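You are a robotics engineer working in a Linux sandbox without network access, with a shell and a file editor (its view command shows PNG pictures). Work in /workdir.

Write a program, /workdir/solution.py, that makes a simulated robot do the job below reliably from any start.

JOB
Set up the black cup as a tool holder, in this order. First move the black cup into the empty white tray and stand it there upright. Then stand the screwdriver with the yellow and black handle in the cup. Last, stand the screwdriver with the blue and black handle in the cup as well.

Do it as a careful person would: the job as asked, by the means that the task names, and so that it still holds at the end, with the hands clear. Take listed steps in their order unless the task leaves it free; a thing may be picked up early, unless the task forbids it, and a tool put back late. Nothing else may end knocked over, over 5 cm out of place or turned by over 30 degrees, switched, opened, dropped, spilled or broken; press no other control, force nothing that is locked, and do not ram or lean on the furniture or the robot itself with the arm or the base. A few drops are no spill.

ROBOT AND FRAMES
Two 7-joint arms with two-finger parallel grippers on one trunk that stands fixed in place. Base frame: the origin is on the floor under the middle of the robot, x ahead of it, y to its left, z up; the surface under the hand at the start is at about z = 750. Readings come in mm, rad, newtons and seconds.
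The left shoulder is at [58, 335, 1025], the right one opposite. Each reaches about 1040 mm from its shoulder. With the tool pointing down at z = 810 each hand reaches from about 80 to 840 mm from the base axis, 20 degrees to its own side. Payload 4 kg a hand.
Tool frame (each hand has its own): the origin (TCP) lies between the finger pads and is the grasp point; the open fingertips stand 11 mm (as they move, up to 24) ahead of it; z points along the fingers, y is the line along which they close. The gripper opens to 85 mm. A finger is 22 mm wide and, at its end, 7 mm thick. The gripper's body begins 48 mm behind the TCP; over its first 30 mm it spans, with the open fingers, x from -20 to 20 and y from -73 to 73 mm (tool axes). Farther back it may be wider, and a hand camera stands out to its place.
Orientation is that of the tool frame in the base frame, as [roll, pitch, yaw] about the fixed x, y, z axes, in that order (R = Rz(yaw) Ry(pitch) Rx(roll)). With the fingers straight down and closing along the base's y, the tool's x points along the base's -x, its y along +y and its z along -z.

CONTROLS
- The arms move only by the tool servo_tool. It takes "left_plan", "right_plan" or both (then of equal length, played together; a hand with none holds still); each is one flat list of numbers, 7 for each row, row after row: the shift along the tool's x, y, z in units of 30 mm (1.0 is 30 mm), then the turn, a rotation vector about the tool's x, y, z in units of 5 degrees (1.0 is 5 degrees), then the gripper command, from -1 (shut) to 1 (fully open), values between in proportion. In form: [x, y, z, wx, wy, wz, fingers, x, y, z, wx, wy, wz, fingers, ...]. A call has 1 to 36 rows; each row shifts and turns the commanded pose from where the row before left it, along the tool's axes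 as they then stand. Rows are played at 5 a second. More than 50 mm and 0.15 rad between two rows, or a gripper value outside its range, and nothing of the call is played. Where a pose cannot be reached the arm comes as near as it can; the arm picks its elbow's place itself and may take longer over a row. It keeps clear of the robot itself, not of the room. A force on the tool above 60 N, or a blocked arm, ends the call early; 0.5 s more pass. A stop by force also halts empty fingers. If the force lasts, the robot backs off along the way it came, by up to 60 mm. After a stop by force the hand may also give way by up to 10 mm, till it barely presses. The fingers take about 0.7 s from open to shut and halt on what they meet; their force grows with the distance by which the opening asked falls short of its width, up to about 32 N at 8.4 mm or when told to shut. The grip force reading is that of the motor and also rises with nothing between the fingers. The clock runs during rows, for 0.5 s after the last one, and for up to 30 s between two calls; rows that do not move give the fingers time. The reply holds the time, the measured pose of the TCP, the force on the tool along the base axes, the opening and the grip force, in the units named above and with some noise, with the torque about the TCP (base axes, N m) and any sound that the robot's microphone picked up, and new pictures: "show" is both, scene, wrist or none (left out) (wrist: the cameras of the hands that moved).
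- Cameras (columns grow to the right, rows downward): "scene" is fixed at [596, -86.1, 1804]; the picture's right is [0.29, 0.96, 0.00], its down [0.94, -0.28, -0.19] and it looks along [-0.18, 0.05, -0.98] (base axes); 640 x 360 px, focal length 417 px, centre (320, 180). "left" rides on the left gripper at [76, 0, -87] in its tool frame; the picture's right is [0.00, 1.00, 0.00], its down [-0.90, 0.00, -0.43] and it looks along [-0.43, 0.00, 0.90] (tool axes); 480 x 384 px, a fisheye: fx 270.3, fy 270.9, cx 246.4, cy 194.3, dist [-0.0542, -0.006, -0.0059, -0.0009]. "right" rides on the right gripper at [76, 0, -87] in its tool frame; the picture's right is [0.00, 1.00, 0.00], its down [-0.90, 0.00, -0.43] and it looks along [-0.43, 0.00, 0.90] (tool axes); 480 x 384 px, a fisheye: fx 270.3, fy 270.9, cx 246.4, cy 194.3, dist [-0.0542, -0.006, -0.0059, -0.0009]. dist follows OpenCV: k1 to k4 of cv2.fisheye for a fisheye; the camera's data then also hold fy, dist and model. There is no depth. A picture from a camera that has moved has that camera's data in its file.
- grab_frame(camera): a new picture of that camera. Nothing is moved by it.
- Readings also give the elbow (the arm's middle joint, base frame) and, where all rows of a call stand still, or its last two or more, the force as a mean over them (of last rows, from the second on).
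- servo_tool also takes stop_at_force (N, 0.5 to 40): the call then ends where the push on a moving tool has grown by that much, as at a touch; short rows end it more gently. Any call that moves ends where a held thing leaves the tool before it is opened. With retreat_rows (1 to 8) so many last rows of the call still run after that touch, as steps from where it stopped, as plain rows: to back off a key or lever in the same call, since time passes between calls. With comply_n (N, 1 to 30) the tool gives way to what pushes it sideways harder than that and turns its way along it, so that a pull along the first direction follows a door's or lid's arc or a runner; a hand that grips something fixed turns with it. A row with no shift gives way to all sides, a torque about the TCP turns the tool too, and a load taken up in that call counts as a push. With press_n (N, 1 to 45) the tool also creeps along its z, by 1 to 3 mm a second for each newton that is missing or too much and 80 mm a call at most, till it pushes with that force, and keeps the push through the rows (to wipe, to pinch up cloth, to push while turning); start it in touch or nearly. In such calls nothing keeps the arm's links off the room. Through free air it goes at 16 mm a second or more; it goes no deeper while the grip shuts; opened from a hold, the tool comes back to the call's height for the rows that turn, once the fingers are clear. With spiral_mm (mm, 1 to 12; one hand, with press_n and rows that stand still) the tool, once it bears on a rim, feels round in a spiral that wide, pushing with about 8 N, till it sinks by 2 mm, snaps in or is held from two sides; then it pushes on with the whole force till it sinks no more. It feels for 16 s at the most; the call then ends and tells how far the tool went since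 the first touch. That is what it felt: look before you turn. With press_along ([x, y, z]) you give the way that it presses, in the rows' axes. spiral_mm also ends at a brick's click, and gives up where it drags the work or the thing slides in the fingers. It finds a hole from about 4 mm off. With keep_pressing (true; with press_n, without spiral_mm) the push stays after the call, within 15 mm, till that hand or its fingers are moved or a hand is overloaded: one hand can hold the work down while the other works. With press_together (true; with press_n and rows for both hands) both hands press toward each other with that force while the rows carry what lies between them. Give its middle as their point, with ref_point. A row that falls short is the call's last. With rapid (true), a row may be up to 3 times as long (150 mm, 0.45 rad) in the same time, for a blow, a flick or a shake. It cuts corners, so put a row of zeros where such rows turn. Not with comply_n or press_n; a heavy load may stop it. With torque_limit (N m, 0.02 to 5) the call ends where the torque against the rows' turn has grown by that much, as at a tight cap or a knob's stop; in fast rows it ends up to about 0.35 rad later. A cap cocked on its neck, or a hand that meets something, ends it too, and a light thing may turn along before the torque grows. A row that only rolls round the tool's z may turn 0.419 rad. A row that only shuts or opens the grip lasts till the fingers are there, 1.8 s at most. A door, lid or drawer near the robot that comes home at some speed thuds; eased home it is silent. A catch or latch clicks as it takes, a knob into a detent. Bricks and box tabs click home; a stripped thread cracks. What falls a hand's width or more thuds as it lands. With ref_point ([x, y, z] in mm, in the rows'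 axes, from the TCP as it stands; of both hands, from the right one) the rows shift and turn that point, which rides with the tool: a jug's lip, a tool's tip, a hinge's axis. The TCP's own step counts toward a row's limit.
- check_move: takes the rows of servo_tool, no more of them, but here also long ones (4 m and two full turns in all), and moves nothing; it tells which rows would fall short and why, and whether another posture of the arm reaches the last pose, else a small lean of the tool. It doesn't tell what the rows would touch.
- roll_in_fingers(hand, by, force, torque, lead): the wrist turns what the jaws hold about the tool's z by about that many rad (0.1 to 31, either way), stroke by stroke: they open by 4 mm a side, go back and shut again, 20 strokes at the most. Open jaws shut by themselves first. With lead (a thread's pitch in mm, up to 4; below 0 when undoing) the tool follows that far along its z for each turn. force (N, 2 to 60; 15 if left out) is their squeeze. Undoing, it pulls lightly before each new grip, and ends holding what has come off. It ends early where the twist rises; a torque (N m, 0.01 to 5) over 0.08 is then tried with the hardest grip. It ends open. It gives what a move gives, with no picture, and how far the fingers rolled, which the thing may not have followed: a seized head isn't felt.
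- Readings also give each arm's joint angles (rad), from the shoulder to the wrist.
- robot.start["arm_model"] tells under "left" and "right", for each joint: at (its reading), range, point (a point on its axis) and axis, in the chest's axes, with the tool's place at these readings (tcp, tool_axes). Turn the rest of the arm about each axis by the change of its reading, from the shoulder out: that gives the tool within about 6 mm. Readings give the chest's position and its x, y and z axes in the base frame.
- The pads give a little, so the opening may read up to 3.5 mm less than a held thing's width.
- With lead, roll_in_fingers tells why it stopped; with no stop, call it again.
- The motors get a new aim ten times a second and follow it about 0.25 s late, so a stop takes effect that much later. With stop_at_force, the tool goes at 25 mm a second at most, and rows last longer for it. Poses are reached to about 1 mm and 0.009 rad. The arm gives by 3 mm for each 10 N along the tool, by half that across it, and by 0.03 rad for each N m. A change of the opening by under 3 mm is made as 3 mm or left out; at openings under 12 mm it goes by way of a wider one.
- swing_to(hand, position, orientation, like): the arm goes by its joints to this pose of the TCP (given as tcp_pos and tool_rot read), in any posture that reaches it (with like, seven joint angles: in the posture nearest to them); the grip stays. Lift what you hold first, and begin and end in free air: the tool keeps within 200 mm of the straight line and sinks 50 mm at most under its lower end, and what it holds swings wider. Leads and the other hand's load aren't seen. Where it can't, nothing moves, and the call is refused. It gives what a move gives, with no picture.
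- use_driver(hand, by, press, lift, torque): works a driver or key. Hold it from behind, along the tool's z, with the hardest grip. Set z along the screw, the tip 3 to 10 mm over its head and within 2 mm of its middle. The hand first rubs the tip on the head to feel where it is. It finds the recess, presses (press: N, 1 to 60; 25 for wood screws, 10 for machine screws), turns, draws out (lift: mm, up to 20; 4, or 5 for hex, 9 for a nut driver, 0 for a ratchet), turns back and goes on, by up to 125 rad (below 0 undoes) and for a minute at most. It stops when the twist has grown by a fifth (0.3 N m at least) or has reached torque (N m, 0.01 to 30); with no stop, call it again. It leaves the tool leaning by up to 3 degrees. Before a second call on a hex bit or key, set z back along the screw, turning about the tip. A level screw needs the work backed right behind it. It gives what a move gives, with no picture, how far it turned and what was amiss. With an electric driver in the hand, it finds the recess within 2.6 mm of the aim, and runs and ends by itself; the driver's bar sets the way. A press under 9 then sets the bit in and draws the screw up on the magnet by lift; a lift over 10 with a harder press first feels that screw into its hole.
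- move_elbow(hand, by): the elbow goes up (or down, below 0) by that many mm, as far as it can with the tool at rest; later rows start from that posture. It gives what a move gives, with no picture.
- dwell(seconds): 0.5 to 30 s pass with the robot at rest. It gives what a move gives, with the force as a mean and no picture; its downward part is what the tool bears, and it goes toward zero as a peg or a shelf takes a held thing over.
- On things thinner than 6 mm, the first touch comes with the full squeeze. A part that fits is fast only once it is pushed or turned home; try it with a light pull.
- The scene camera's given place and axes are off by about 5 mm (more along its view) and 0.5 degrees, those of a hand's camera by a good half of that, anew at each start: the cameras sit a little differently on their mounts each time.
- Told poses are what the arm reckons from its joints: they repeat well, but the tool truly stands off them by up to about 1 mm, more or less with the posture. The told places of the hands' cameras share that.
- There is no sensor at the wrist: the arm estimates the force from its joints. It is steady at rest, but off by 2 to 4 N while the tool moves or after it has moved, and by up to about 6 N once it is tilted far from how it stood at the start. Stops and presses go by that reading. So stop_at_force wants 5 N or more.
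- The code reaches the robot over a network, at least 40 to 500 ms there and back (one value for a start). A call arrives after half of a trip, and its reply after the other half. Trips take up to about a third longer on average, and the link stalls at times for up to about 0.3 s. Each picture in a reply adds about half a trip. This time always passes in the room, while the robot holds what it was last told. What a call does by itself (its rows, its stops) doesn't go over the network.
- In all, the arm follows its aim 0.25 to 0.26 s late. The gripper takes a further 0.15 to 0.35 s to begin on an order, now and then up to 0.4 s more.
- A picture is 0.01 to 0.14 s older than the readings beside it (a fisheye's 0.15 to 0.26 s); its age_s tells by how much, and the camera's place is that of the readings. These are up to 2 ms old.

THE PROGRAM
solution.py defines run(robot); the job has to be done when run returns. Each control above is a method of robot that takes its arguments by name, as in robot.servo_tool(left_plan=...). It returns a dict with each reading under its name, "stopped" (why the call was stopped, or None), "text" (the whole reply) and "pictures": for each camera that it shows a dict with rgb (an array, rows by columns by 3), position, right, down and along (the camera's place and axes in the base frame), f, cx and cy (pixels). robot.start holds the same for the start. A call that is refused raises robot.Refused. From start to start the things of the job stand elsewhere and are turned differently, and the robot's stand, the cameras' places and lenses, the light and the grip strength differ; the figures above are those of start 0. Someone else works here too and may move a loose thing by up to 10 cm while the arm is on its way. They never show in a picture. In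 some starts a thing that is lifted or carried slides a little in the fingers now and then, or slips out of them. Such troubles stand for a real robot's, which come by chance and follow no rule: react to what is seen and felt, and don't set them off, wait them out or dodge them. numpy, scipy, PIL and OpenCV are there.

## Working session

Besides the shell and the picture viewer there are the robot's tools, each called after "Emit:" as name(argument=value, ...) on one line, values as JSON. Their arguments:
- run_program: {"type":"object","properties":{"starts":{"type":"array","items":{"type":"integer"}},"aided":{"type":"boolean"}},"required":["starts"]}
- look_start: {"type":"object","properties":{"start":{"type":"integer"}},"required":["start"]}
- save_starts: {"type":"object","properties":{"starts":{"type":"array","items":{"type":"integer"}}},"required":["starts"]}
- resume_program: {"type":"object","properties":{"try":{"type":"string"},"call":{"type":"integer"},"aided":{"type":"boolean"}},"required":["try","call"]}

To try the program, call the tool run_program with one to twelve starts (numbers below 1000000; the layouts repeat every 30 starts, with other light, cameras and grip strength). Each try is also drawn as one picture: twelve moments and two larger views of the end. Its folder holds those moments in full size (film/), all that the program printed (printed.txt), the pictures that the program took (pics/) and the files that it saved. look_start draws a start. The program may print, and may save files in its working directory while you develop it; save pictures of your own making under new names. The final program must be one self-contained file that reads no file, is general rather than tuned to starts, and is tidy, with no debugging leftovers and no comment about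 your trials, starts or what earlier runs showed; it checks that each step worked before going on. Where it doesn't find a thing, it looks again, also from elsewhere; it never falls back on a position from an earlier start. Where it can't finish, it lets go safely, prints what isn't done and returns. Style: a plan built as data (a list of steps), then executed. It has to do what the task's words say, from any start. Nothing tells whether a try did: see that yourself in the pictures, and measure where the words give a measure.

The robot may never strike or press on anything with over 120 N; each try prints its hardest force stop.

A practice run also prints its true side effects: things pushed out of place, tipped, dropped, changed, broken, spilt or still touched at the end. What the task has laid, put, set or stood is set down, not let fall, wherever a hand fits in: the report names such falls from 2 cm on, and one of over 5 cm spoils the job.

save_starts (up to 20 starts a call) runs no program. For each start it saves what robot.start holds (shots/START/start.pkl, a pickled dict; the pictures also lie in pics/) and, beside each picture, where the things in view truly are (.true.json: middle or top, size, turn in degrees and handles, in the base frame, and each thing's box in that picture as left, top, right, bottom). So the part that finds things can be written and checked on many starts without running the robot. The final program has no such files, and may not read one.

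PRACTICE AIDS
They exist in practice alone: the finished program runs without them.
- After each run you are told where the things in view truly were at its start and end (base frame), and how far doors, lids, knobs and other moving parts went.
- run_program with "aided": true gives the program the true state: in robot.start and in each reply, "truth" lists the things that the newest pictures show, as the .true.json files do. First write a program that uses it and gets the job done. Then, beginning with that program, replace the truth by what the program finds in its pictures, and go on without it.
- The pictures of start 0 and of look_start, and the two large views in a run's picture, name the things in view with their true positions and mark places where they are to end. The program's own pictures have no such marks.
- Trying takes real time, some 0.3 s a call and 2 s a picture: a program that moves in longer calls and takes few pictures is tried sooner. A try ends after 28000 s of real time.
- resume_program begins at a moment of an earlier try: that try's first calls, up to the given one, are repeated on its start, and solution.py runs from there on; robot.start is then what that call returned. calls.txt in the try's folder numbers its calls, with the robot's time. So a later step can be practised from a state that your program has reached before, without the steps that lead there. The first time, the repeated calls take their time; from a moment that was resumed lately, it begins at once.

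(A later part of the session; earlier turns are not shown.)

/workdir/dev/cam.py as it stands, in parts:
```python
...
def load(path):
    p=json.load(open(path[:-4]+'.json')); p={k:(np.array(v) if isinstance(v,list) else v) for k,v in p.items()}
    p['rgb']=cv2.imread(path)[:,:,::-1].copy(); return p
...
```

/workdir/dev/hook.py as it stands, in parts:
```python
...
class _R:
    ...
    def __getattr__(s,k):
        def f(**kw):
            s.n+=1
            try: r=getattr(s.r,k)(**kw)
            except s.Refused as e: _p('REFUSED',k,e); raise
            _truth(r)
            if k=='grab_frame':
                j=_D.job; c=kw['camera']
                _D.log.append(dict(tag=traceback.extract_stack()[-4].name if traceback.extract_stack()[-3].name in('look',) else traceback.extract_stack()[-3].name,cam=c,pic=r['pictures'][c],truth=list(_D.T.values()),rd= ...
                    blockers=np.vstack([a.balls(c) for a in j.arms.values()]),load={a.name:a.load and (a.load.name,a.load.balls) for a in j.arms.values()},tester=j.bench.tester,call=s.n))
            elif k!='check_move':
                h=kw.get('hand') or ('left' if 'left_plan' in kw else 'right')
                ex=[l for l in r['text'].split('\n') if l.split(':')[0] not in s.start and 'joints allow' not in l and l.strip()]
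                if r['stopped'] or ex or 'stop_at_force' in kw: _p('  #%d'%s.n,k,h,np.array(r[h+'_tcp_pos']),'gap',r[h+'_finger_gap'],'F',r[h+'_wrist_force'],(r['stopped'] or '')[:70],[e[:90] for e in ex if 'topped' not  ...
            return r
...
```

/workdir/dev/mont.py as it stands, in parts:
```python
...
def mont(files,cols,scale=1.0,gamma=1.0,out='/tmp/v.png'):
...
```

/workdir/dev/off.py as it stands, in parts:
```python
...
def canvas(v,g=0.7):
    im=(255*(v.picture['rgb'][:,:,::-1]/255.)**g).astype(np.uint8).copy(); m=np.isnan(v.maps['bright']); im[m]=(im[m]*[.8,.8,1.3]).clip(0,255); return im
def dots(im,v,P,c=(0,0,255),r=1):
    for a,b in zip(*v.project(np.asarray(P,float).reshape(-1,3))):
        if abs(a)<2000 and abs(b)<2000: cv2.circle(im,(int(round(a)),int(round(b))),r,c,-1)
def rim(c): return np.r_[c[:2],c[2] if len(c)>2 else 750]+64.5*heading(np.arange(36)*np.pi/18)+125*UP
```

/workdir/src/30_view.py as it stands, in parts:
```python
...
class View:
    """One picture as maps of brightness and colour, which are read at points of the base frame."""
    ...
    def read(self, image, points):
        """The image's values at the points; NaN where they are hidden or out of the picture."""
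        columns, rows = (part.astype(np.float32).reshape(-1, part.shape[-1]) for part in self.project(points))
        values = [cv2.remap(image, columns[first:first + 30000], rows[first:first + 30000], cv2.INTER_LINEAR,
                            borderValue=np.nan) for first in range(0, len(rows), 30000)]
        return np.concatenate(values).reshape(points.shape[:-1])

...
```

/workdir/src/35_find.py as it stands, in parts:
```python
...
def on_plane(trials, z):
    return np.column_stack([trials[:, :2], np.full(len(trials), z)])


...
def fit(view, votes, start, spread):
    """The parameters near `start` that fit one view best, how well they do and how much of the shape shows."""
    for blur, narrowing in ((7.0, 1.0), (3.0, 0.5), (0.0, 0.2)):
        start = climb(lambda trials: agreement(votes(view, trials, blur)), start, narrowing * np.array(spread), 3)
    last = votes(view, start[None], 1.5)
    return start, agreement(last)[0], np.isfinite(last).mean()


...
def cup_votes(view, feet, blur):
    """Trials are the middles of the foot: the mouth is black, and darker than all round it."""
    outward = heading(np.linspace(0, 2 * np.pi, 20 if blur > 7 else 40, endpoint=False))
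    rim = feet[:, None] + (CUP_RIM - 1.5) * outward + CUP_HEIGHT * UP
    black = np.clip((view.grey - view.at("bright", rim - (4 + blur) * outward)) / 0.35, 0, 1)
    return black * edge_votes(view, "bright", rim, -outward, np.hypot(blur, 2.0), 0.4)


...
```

```bash
cd /workdir && cut -c1-210 runs/008_start0/log.txt | head -120
```

```text
   0.0    TRUTH cup [669.0, -11.0, 813.0] yaw -175.0 tilt 0
   0.0    TRUTH parts tray [435.0, 6.0, 765.0] yaw 73.0 tilt 0
   0.0    TRUTH cross screwdriver [506.0, 297.0, 765.0] yaw -37.0 tilt 0
   0.0    TRUTH flat screwdriver [491.0, -217.0, 765.0] yaw 7.0 tilt 0
  28.6    find_cup [672.7 -12.3 750. ] err [ 3.7 -1.3] [pic 2, 0.3s]
  28.6    find_tray [433.9   0.9 750. ] err [-1.1 -5.1] [pic 2, 0.7s]
  28.6    find_lying yellow [425.9 359.6 766.8] v0.78 err [1.3 1.2 1.8] 2° [pic 2, 2.5s]
  28.6    find_standing yellow None [pic 2, 0.1s]
  28.6    find_lying blue [ 381.  -237.6  766.8] v0.93 err [-3.8 -7.6  1.8] 2° [pic 2, 2.3s]
  28.6    find_standing blue None [pic 2, 0.1s]
  28.6 Next: stand the black cup in the white tray.
  28.6    choose_cup_grasp right [240.   0.] c0.3 [pic 2, 2.2s]
  28.6   #8 servo_tool right [ 303.3 -419.4 1164.3] gap 44.0 F [1.6, -0.5, 0.6]  ['left_mean force: [0.68, 1.17, 1.84]', 'right_mean force: [1.61, -0.52, 0.6]']
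  43.9    find_cup [673.1 -13.5 750. ] err [ 4.1 -2.5] [pic 3, 0.0s]
  45.1    find_cup [671.7 -13.9 750. ] err [ 2.7 -2.9] [pic 4, 0.0s]
  45.1   #14 servo_tool right [640.5 -67.5 869.5] gap 44.0 F [1.4, 0.3, 0.8]  
  47.9    find_cup [668.1 -22.4 750. ] err [ -0.9 -11.4] [pic 5, 0.0s]
  47.9   #16 servo_tool right [640.3 -67.6 870.4] gap 4.3 F [-1.0, -0.8, 1.5]  ['left_mean force: [1.73, 0.42, -0.23]', 'right_mean force: [-0.56, -0.34, 0.31]']
  54.6    find_tray [437.4  12.6 750. ] err [2.4 6.6] cup [435.0, 9.0, 873.0] tilt 1 [pic 8, 0.2s]
  56.1   #23 servo_tool right [422.6 -40.2 874.6] gap 4.3 F [1.4, 0.2, 0.3] stopped in row 21 (right hand): the force on the tool changed by as mu 
  61.0    find_tray [437.1  13.5 750. ] err [2.1 7.5] cup [438.0, 20.0, 817.0] tilt 1 [pic 11, 0.2s]
  61.0    let_go right [422.6 -40.2 874.6] cup
  61.0    TRUTH cup [438.0, 20.0, 817.0] yaw -162.0 tilt 0
  61.0   #27 servo_tool right [422.8 -40.1 874.6] gap 44.0 F [1.7, 0.6, 0.5]  ['left_mean force: [1.09, 1.0, 0.12]', 'right_mean force: [1.66, 0.48, 0.42]']
  65.8    let_go right [422.2 -41.2 983.7] None
  65.8   #29 servo_tool right [422.3 -40.7 983.2] gap 58.9 F [-0.2, -1.7, -0.9]  ['left_mean force: [1.08, 0.99, 0.1]', 'right_mean force: [-0.26, -1.62, -0.87]']
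  75.3    find_cup [445.1  14.8 750. ] err [ 7.1 -5.2] [pic 14, 0.4s]
  75.3    find_tray [432.   -1.4 750. ] err [-3.  -7.4] [pic 14, 0.8s]
  75.3    find_lying yellow [425.7 357.3 766.8] v0.78 err [ 1.1 -1.1  1.8] 2° [pic 14, 2.0s]
  75.3    find_standing yellow [406.4  63.5 908.9] v0.20 err [ -18.2 -294.9  143.9] 48° [pic 14, 0.1s]
  75.3    find_lying blue [ 381.5 -238.8  766.8] v0.93 err [-3.3 -8.7  1.8] 2° [pic 14, 1.4s]
  75.3    find_standing blue None [pic 14, 0.2s]
  75.3 Next: stand the yellow and black screwdriver in the cup.
  75.3    choose_handle_grasp left b20 w1 s42 c2.0 [pic 14, 1.9s]
  75.3   #37 servo_tool left [ 303.1  419.2 1164.4] gap 56.4 F [0.2, 0.9, 0.8]  ['left_mean force: [0.25, 0.89, 0.7]', 'right_mean force: [0.48, -0.23, -0.29]']
  95.3    find_lying yellow [418.4 359.5 766.8] v0.78 err [-6.1  1.1  1.8] 2° [pic 15, 0.1s]
  96.6    find_lying yellow [417.7 358.2 766.8] v0.77 err [-6.9 -0.2  1.8] 2° [pic 16, 0.2s]
  96.6   #43 servo_tool left [448.  336.4 778.9] gap 56.4 F [1.2, 0.7, 1.2]  
  99.4   #44 servo_tool left [447.9 336.7 779.1] gap 33.5 F [1.0, 1.1, 1.7]  ['left_mean force: [1.08, 0.95, 1.48]', 'right_mean force: [-0.71, 0.07, 0.55]']
 101.2    find_held assumed (-39 0 -1 22°) seen (-38 0 2 17°) v0.70 true (-34 2 3 19°) [pic 17, 0.1s]
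 103.7    find_held assumed (-39 0 -1 22°) seen (-38 0 1 18°) v0.69 true (-34 1 3 19°) [pic 18, 0.0s]
 111.1    find_held assumed (-39 0 -1 22°) seen (-40 0 3 21°) v0.64 true (-35 1 2 20°) [pic 19, 0.0s]
 111.1    find_cup [434.8   1.5 754. ] err [ -3.2 -18.5] [pic 22, 0.1s]
 113.0   #55 servo_tool left [468.6  20.7 981.8] gap 33.5 F [0.3, 0.0, 2.0]  
 117.4    find_cup [435.5  23.4 754. ] err [-2.5  3.4] [pic 25, 0.2s]
 120.3    find_held assumed (-39 0 -1 22°) seen (-40 0 4 19°) v0.66 true (-35 1 2 20°) [pic 26, 0.0s]
 121.9    find_held assumed (-39 0 -1 22°) seen (-40 0 2 25°) v0.60 true (-35 1 2 20°) [pic 27, 0.0s]
 121.9    find_cup [437.3   2.9 754. ] err [ -0.7 -17.1] [pic 30, 0.1s]
 123.6   #67 servo_tool left [470.6  22.2 983.7] gap 33.2 F [-0.2, 0.7, 2.5]  
 127.8    find_cup [434.8  22.6 754. ] err [-3.2  2.6] [pic 33, 0.2s]
 130.8    find_held assumed (-39 0 -1 22°) seen (-40 0 4 21°) v0.62 true (-34 0 2 20°) [pic 34, 0.0s]
 132.4    find_held assumed (-39 0 -1 22°) seen (-39 0 4 19°) v0.53 true (-34 1 2 20°) [pic 35, 0.0s]
 132.4    find_cup [439.8   9.1 754. ] err [  1.8 -10.9] [pic 38, 0.1s]
 134.2   #79 servo_tool left [472.7  28.2 981.7] gap 33.2 F [0.8, 0.8, 1.0]  
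 138.5    find_cup [436.6  22.3 754. ] err [-1.4  2.3] [pic 41, 0.1s]
 141.3    find_held assumed (-39 0 -1 22°) seen (-40 0 5 19°) v0.64 true (-34 0 1 21°) [pic 42, 0.0s]
 142.9    find_held assumed (-39 0 -1 22°) seen (-39 0 -1 20°) v0.50 true (-34 1 0 21°) [pic 43, 0.0s]
 142.9    find_cup [440.6   7.6 754. ] err [  2.6 -12.4] [pic 46, 0.3s]
 144.8   #91 servo_tool left [474.5  26.1 982.9] gap 33.2 F [-0.5, 1.0, 1.7]  
 149.0    find_cup [436.1  24.1 754. ] err [-1.9  4.1] [pic 49, 0.2s]
 152.0 Trouble: the yellow screwdriver did not reach the cup's floor.
 160.9   #99 servo_tool left [484.6 314.6 780.7] gap 32.1 F [0.6, 1.1, 4.0] stopped in row 27 (left hand): the force on the tool changed by as muc 
 166.9    let_go left [484.6 314.6 780.7] yellow
 166.9    TRUTH cross screwdriver [487.0, 245.0, 765.0] yaw -91.0 tilt 0
 166.9   #100 servo_tool left [483.5 314.6 780.5] gap 47.2 F [0.1, 1.8, 3.0]  ['left_mean force: [0.24, 1.52, 3.16]', 'right_mean force: [0.09, 0.36, 0.88]']
 184.7    find_cup [445.2  15.2 750. ] err [ 7.2 -4.8] [pic 52, 0.4s]
 184.7    find_tray [432.2   0.5 750. ] err [-2.8 -5.5] [pic 52, 0.7s]
 184.7    find_lying yellow [492.7 354.8 766.8] v0.70 err [3.9 7.9 1.8] 2° [pic 52, 2.5s]
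 184.7    find_standing yellow None [pic 52, 0.1s]
 184.7    find_lying blue [ 383.1 -237.1  766.8] v0.90 err [-1.7 -7.   1.8] 2° [pic 52, 1.3s]
 184.7    find_standing blue None [pic 52, 0.2s]
 184.7 Next: stand the yellow and black screwdriver in the cup.
 184.7    choose_handle_grasp left b45 w1 s42 c1.4 [pic 52, 2.2s]
 184.7   #108 servo_tool left [ 303.   418.8 1164.5] gap 56.4 F [1.6, 1.1, -0.5]  ['left_mean force: [1.6, 1.12, -0.4]', 'right_mean force: [0.05, 0.24, 0.87]']
 208.4    find_lying yellow [485.3 350.2 766.8] v0.74 err [-3.5  3.3  1.8] 2° [pic 53, 0.2s]
 209.8    find_lying yellow [485.4 350.  766.8] v0.72 err [-3.3  3.1  1.8] 2° [pic 54, 0.2s]
 209.8   #114 servo_tool left [484.6 319.5 778. ] gap 56.4 F [0.6, 1.8, 1.9]  
 212.8   #115 servo_tool left [484.7 319.9 778.1] gap 33.5 F [1.4, 1.6, 2.9]  ['left_mean force: [1.34, 1.49, 2.59]', 'right_mean force: [0.2, 0.09, 0.19]']
 214.6    find_held assumed (-29 -0 -13 47°) seen (-29 0 -13 48°) v0.65 true (-28 0 -9 44°) [pic 55, 0.0s]
 214.6   #117 servo_tool left [484.4 319.7 847.4] gap 0.0 F [0.6, 0.8, -0.7] stopped in row 6 (left hand): the held thing left the tool; the comman 
 216.4 Trouble: the left hand did not arrive (stopped in row 6 (left hand): the held thing left the tool; the commanded pose is now the measured one).
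 216.4    let_go left [484.4 319.7 847.4] yellow
 216.4    TRUTH cross screwdriver [492.0, 248.0, 765.0] yaw -90.0 tilt 0
 216.4   #118 servo_tool left [484.4 319.7 847.3] gap 43.5 F [0.8, -0.2, -0.2]  ['left_mean force: [0.81, -0.06, -0.22]', 'right_mean force: [-0.53, 0.18, 0.21]']
 235.0    find_cup [443.3  16.7 750. ] err [ 5.3 -3.3] [pic 58, 0.3s]
 235.0    find_tray [431.5   0.4 750. ] err [-3.5 -5.6] [pic 58, 0.7s]
 235.0    find_lying yellow [495.6 358.6 766.8] v0.71 err [3.6 8.6 1.8] 3° [pic 58, 3.8s]
 235.0    find_standing yellow None [pic 58, 0.1s]
 235.0    find_lying blue [ 383.4 -238.3  766.8] v0.89 err [-1.4 -8.2  1.8] 2° [pic 58, 1.3s]
 235.0    find_standing blue None [pic 58, 0.2s]
 235.0 Next: stand the yellow and black screwdriver in the cup.
 235.0    choose_handle_grasp left b38 w1 s42 c1.4 [pic 58, 1.6s]
 235.0   #126 servo_tool left [ 303.3  419.6 1164.4] gap 56.7 F [2.8, 0.3, 0.2]  ['left_mean force: [2.81, 0.33, 0.25]', 'right_mean force: [0.1, -0.71, 1.29]']
 259.1    find_lying yellow [487.9 353.1 766.8] v0.74 err [-4.1  3.1  1.8] 2° [pic 59, 0.2s]
 260.6    find_lying yellow [488.3 354.2 766.8] v0.74 err [-3.7  4.2  1.8] 2° [pic 60, 0.2s]
 260.6   #132 servo_tool left [488.9 321.4 778.3] gap 56.7 F [1.9, 0.3, 2.7]  
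 263.6   #133 servo_tool left [489.  321.6 778.5] gap 33.5 F [1.3, 0.3, 2.7]  ['left_mean force: [1.55, 0.22, 2.72]', 'right_mean force: [0.13, -0.13, 1.07]']
 265.4    find_held assumed (-33 0 -11 40°) seen (-37 0 -9 35°) v0.60 true (-30 2 -6 38°) [pic 61, 0.0s]
 267.8    find_held assumed (-33 0 -11 40°) seen (-36 0 -9 39°) v0.72 true (-30 0 -7 38°) [pic 62, 0.0s]
 274.5    find_held assumed (-33 0 -11 40°) seen (-34 0 -11 42°) v0.46 true (-31 -0 -6 38°) [pic 63, 0.0s]
 274.5    find_cup [434.1  21.1 754. ] err [-3.9  1.1] [pic 66, 0.2s]
 276.3   #144 servo_tool left [467.2  40.3 986.5] gap 32.1 F [-0.1, -0.2, 0.9]  
 280.5    find_cup [436.5  20.9 754. ] err [-1.5  0.9] [pic 69, 0.1s]
 280.5   #148 servo_tool left [468.5  41.2 933. ] gap 32.1 F [0.5, -0.7, 1.6] stopped in row 22 (left hand): the force on the tool changed by as muc 
 286.1    find_held assumed (-33 0 -11 40°) seen (-34 0 -11 41°) v0.44 true (-31 -1 -6 38°) [pic 70, 0.0s]
 286.1    let_go left [468.5  41.2 933. ] yellow
 286.1    TRUTH cross screwdriver [469.0, 40.0, 857.0] yaw -152.0 tilt 68
 286.1   #150 servo_tool left [468.6  41.1 933. ] gap 50.5 F [0.8, -0.8, 1.2]  ['left_mean force: [0.78, -0.74, 1.3]', 'right_mean force: [-0.57, -0.46, 1.06]']
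 302.0    find_cup [444.5  15.  750. ] err [ 6.5 -5. ] [pic 73, 0.4s]
 302.0    find_tray [431.3  -2.1 750. ] err [-3.7 -8.1] [pic 73, 0.7s]
 302.0    find_lying yellow None [pic 73, 1.7s]
 302.0    find_standing yellow [500.9  56.8 947.8] v0.46 err [-1.8 -1.2 -3.7] 2° [pic 73, 0.2s]
 302.0    find_lying blue [ 382.8 -237.8  766.8] v0.89 err [-2.  -7.8  1.8] 2° [pic 73, 1.3s]
 302.0    find_standing blue [493.6  14.8 934.7] v0.24 err [108.8 244.9 169.7] 124° [pic 73, 0.3s]
 302.0 Next: stand the blue and black screwdriver in the cup.
 302.0    choose_handle_grasp left b30 w1 s42 c1.6 [pic 73, 1.6s]
 302.0   #158 servo_tool left [ 303.3  419.1 1164.3] gap 56.4 F [1.6, 0.4, 0.4]  ['left_mean force: [1.64, 0.43, 0.39]', 'right_mean force: [0.47, -0.14, 0.8]']
 319.2    find_lying blue [ 383.7 -234.   766.8] v0.83 err [-1.1 -4.   1.8] 2° [pic 74, 0.2s]
 320.6    find_lying blue [ 382.  -235.   766.8] v0.83 err [-2.8 -4.9  1.8] 2° [pic 75, 0.2s]
 320.6   #166 servo_tool left [ 415.7 -231.9  778.2] gap 56.4 F [-0.6, 1.3, 0.2]  
```

View /workdir/runs/008_start0/film.png

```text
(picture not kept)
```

```bash
cd /workdir && sed -i "s/ and 'joints allow' not in l/ and 'mean force' not in l and 'joints allow' not in l/" dev/hook.py && cat >> dev/off.py <<'E'
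def loadlog(run):
    L=pickle.load(open(f'/workdir/runs/{run}/log.pkl','rb'))
    for e in L:
        if e['pic']['rgb'].ndim<3: e['pic']['rgb']=cv2.imdecode(e['pic']['rgb'],1)
        e['T']={t['name']:t for t in e['truth']}
    return L
def view(e): return View(e['pic'],e['blockers'])
def label(im,t): cv2.putText(im,t,(5,15),0,.5,(0,0,255),1); return im
def foot(e): return np.array(e['T']['cup']['centre'])-[0,0,62.5]
E
grep -v "mean force" runs/008_start0/log.txt | sed -n 103,125p | cut -c1-170; echo; grep -v "mean force" runs/008_start1/log.txt | grep -v "None \[" | cut -c1-170
cat > /tmp/t7.py <<'E'
exec(open('/workdir/dev/off.py').read())
L=loadlog(sys.argv[1]); ims=[]
for i in map(int,sys.argv[2:]):
    e=L[i]; v=view(e); c=foot(e); im=canvas(v)
    f=fit(v,lambda view,tr,b: cup_votes(view,on_plane(tr,c[2]),b),c[:2],(10,10))
    dots(im,v,rim(c),(0,255,0),0); dots(im,v,rim(np.r_[f[0],c[2]]))
    if e['cam']=='scene': im=im[:,80:560].copy()
    ims.append(label(im,'%d %s %s v%.2f s%.2f'%(i,e['cam'],f[0]-c[:2],f[1],f[2])))
mont(ims,4,0.85)
E
python3 /tmp/t7.py 008_start0 3 4 5 13 14 20 21 22 24 65 68 72
```

```text
 302.0    choose_handle_grasp left b30 w1 s42 c1.6 [pic 73, 1.6s]
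 319.2    find_lying blue [ 383.7 -234.   766.8] v0.83 err [-1.1 -4.   1.8] 2° [pic 74, 0.2s]
 320.6    find_lying blue [ 382.  -235.   766.8] v0.83 err [-2.8 -4.9  1.8] 2° [pic 75, 0.2s]
 320.6   #166 servo_tool left [ 415.7 -231.9  778.2] gap 56.4 F [-0.6, 1.3, 0.2]  
 326.2    find_held assumed (-35 -0 -7 32°) seen (-31 0 -12 37°) v0.92 true (-32 3 -4 30°) [pic 76, 0.0s]
 328.7    find_held assumed (-35 -0 -7 32°) seen (-34 0 -6 28°) v0.75 true (-34 4 -1 29°) [pic 77, 0.0s]
 336.5    find_held assumed (-35 -0 -7 32°) seen (-33 0 -8 35°) v0.66 true (-33 -0 -3 32°) [pic 78, 0.1s]
 336.5    find_cup [439.8  12.7 754. ] err [ 1.8 -7.3] [pic 81, 0.2s]
 338.4   #178 servo_tool left [440.1 -30.3 994.8] gap 33.2 F [2.4, 2.2, 0.8]  
 342.8    find_cup [440.4  17.9 754. ] err [ 2.4 -2.1] [pic 84, 0.2s]
 342.8   #182 servo_tool left [439.9 -29.5 942.5] gap 33.2 F [1.9, 1.4, 2.6] stopped in row 21 (left hand): the force on the tool changed by as muc 
 348.3    find_held assumed (-35 -0 -7 32°) seen (-35 0 -1 22°) v0.45 true (-32 0 -4 32°) [pic 85, 0.0s]
 348.3    let_go left [439.9 -29.5 942.5] blue
 348.3    TRUTH flat screwdriver [439.0, -23.0, 864.0] yaw 93.0 tilt 75
 356.2    find_cup [442.2  12.7 750. ] err [ 4.2 -7.3] [pic 88, 0.3s]
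 356.2    find_tray [432.    2.3 750. ] err [-3.  -3.7] [pic 88, 0.6s]
 356.2    find_lying yellow None [pic 88, 1.4s]
 356.2    find_standing yellow [499.5  49.7 948.3] v0.38 err [-3.2 -8.3 -3.3] 3° [pic 88, 0.2s]
 356.2    find_lying blue [693.2 124.  766.8] v0.63 err [ 252.8  174.7 -200.5] 77° [pic 88, 1.3s]
 356.2    find_standing blue [443.1 -47.9 967.2] v0.60 err [ 2.7  2.8 -0.2] 4° [pic 88, 0.1s]
 356.2 Next: stand the blue and black screwdriver in the cup.
 356.2 Trouble: no hand can get at the blue screwdriver.
 362.4    find_cup [441.2  12.5 750. ] err [ 3.2 -7.5] [pic 91, 0.3s]

   0.0    TRUTH cup [991.0, -98.0, 813.0] yaw 165.0 tilt 0
   0.0    TRUTH parts tray [489.0, 140.0, 765.0] yaw -10.0 tilt 0
   0.0    TRUTH cross screwdriver [622.0, 240.0, 765.0] yaw -90.0 tilt 0
   0.0    TRUTH flat screwdriver [482.0, -211.0, 765.0] yaw 60.0 tilt 0
  29.5    find_cup [991.7 -97.6 750. ] err [0.7 0.4] [pic 2, 0.3s]
  29.5    find_tray [484.4 145.8 750. ] err [-4.6  5.8] [pic 2, 0.7s]
  29.5    find_lying yellow [620.6 350.6 766.8] v0.70 err [-1.4  8.6  1.8] 2° [pic 2, 2.0s]
  29.5    find_lying blue [ 426.9 -302.8  766.8] v0.89 err [-1.6  0.8  1.8] 2° [pic 2, 2.5s]
  29.5 Next: stand the black cup in the white tray.
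  29.5    choose_cup_grasp right [270.  48.] c2.1 [pic 2, 2.0s]
  47.8    find_cup [990.5 -98.3 750. ] err [-0.5 -0.3] [pic 3, 0.0s]
  49.4    find_cup [ 988.6 -100.4  750. ] err [-2.4 -2.4] [pic 4, 0.0s]
  49.4   #14 servo_tool right [ 980.  -162.8  878.2] gap 43.9 F [-0.3, -0.2, -0.7]  
  52.5    find_cup [988.8 -99.5 750. ] err [-2.2 -1.5] [pic 5, 0.0s]
  52.5    TRUTH cup [986.0, -101.0, 813.0] yaw 170.0 tilt 0
  63.2    find_tray [481.4 147.1 750. ] err [-7.6  7.1] cup [486.0, 146.0, 872.0] tilt 0 [pic 8, 0.2s]
  65.8   #23 servo_tool right [520.1  96.5 882.5] gap 5.6 F [-1.2, 0.9, -0.4] stopped in row 21 (right hand): the force on the tool changed by as mu 
  70.8    find_tray [474.1 148.6 750. ] err [-14.9   8.6] cup [481.0, 145.0, 817.0] tilt 0 [pic 11, 0.3s]
  70.8    let_go right [520.1  96.5 882.5] cup
  70.8    TRUTH cup [481.0, 144.0, 817.0] yaw -145.0 tilt 0
  76.9    let_go right [487.5  64.2 982. ] None
  89.7    find_cup [478.6 147.2 750. ] err [-2.4  3.2] [pic 14, 0.4s]
  89.7    find_tray [480.6 138.5 750. ] err [-8.4 -1.5] [pic 14, 0.7s]
  89.7    find_lying yellow [620.4 350.6 766.8] v0.69 err [-1.6  8.6  1.8] 2° [pic 14, 2.2s]
  89.7    find_lying blue [ 426.7 -303.3  766.8] v0.89 err [-1.8  0.4  1.8] 2° [pic 14, 1.5s]
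  89.7 Next: stand the yellow and black screwdriver in the cup.
  89.7    choose_handle_grasp left b20 w1 s42 c1.9 [pic 14, 1.9s]
 112.7    find_lying yellow [624.4 342.4 766.8] v0.77 err [2.4 0.4 1.8] 2° [pic 15, 0.1s]
 114.5    find_lying yellow [624.1 342.5 766.8] v0.77 err [2.1 0.5 1.8] 2° [pic 16, 0.2s]
 114.5   #43 servo_tool left [623.  304.7 777.9] gap 56.4 F [1.8, 0.3, 0.3]  
 119.8    find_held assumed (-39 -0 -2 22°) seen (-40 0 -0 21°) v0.90 true (-40 1 1 19°) [pic 17, 0.1s]
 122.7    find_held assumed (-39 -0 -2 22°) seen (-41 0 1 20°) v0.89 true (-39 1 0 19°) [pic 18, 0.0s]
 129.9    find_held assumed (-39 -0 -2 22°) seen (-39 0 1 19°) v0.82 true (-39 1 -1 20°) [pic 19, 0.0s]
 129.9    find_cup [482.1 143.9 754. ] err [ 1.1 -0.1] [pic 22, 0.2s]
 133.0   #55 servo_tool left [508.7 170.4 980. ] gap 33.3 F [-3.1, -0.6, -1.9]  
 137.7    find_cup [476.6 137.5 754. ] err [-4.4 -6.5] [pic 25, 0.3s]
 137.7   #59 servo_tool left [508.7 170.2 924.6] gap 33.3 F [-2.4, -2.4, -0.3] stopped in row 21 (left hand): the force on the tool changed by as muc 
 144.5    find_held assumed (-39 -0 -2 22°) seen (-39 0 0 17°) v0.84 true (-39 0 -1 20°) [pic 26, 0.1s]
 144.5    let_go left [508.7 170.2 924.6] yellow
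 144.5    TRUTH cross screwdriver [508.0, 169.0, 857.0] yaw -135.0 tilt 69
 159.2    find_cup [485.9 152.3 750. ] err [5.9 8.3] [pic 29, 0.3s]
 159.2    find_tray [481.2 136.3 750. ] err [-7.8 -3.7] [pic 29, 0.7s]
 159.2    find_lying yellow [478.7 203.7 766.8] v0.21 err [ -55.1    8.8 -185.4] 96° [pic 29, 2.6s]
 159.2    find_standing yellow [530.8 196.4 952.3] v0.57 err [-3.1  1.6  0. ] 4° [pic 29, 0.1s]
 159.2    find_lying blue [ 426.4 -302.2  766.8] v0.90 err [-2.1  1.5  1.8] 2° [pic 29, 1.2s]
 159.2    find_standing blue [500.6 220.3 964.7] v0.33 err [ 72.1 524.  199.7] 104° [pic 29, 0.3s]
 159.2 Next: stand the blue and black screwdriver in the cup.
 159.2    choose_handle_grasp right b45 w1 s42 c2.3 [pic 29, 1.6s]
 177.9    find_lying blue [ 426.9 -308.5  766.8] v0.83 err [-1.6 -4.8  1.8] 2° [pic 30, 0.2s]
 179.8    find_lying blue [ 427.2 -307.4  766.8] v0.83 err [-1.3 -3.8  1.8] 2° [pic 31, 0.1s]
 179.8   #74 servo_tool right [ 442.5 -282.5  777.7] gap 56.1 F [0.4, 0.2, 0.5]  
 184.9    find_held assumed (-28 -0 -13 47°) seen (-26 0 -17 47°) v1.00 true (-28 1 -7 44°) [pic 32, 0.1s]
 187.8    find_held assumed (-28 -0 -13 47°) seen (-26 0 -17 47°) v0.96 true (-28 1 -8 44°) [pic 33, 0.0s]
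 187.8 REFUSED swing_to it found no way there; nothing moved
 187.8 Trouble: it found no way there; nothing moved.
 208.9   #84 servo_tool right [ 536.2 -322.7  777.6] gap 34.0 F [-0.9, 1.8, -0.1] stopped in row 28 (right hand): the force on the tool changed by as mu 
 215.2    let_go right [ 536.2 -322.7  777.6] blue
 215.2    TRUTH flat screwdriver [534.0, -241.0, 765.0] yaw 92.0 tilt 0
 234.4    find_cup [485.4 154.  750. ] err [ 5.4 10. ] [pic 36, 0.3s]
 234.4    find_tray [481.  144.8 750. ] err [-8.   4.8] [pic 36, 0.6s]
 234.4    find_lying yellow [446.5 305.2 766.8] v0.22 err [ -87.4  110.4 -185.4] 78° [pic 36, 2.0s]
 234.4    find_standing yellow [534.3 194.2 951.6] v0.56 err [ 0.4 -0.6 -0.7] 4° [pic 36, 0.2s]
 234.4    find_lying blue [ 537.8 -347.7  766.8] v0.82 err [0.  0.3 1.8] 2° [pic 36, 1.8s]
 234.4    find_standing blue [499.7 220.9 964.4] v0.33 err [-38.1 568.8 199.4] 103° [pic 36, 0.3s]
 234.4 Next: stand the blue and black screwdriver in the cup.
 234.4    choose_handle_grasp right b38 w1 s42 c2.0 [pic 36, 2.1s]
 258.8    find_lying blue [ 537.3 -352.9  766.8] v0.83 err [-0.4 -5.   1.8] 2° [pic 37, 0.2s]
 260.6    find_lying blue [ 537.9 -352.5  766.8] v0.82 err [ 0.2 -4.5  1.8] 2° [pic 38, 0.2s]
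 260.6   #99 servo_tool right [ 537.8 -319.5  777.8] gap 56.8 F [0.1, 0.7, 0.0]  
 265.9    find_held assumed (-33 -0 -11 40°) seen (-31 0 -15 39°) v0.87 true (-31 2 -5 37°) [pic 39, 0.0s]
 268.8    find_held assumed (-33 -0 -11 40°) seen (-33 0 -10 33°) v0.90 true (-30 2 -6 37°) [pic 40, 0.0s]
 283.1    find_held assumed (-33 -0 -11 40°) seen (-32 0 -5 34°) v0.73 true (-27 -1 -10 40°) [pic 41, 0.0s]
 283.1    find_cup [479.2 147.6 754. ] err [-0.8  3.6] [pic 44, 0.2s]
 286.1   #112 servo_tool right [433.7 153.9 994.7] gap 33.7 F [1.1, 2.3, -0.9]  
 290.8    find_cup [478.8 146.3 754. ] err [-1.2  2.3] [pic 47, 0.1s]
 290.8   #116 servo_tool right [434.1 153.2 942.1] gap 33.7 F [0.5, 2.0, 1.2] stopped in row 21 (right hand): the force on the tool changed by as mu 
 297.1    find_held assumed (-33 -0 -11 40°) seen (-31 0 -9 31°) v0.91 true (-27 -2 -10 40°) [pic 48, 0.0s]
 297.1    let_go right [434.1 153.2 942.1] blue
 297.1    TRUTH flat screwdriver [445.0, 161.0, 861.0] yaw -16.0 tilt 68
 307.6    find_cup [483.7 154.3 750. ] err [ 3.7 10.3] [pic 51, 0.3s]
 307.6    find_tray [481.2 139.3 750. ] err [-7.8 -0.7] [pic 51, 0.6s]
 307.6    find_lying yellow [458.  305.4 766.8] v0.24 err [ -75.4  109.1 -185.4] 77° [pic 51, 2.2s]
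 307.6    find_standing yellow [530.9 197.6 951.8] v0.58 err [-2.5  1.3 -0.5] 4° [pic 51, 0.4s]
 307.6    find_lying blue [863.4 139.2 766.8] v0.73 err [ 456.9  -32.9 -193.4] 101° [pic 51, 1.6s]
 307.6    find_standing blue [412.6 178.4 960.3] v0.75 err [6.1 6.4 0.1] 4° [pic 51, 0.2s]
 307.6 The job is done.
```

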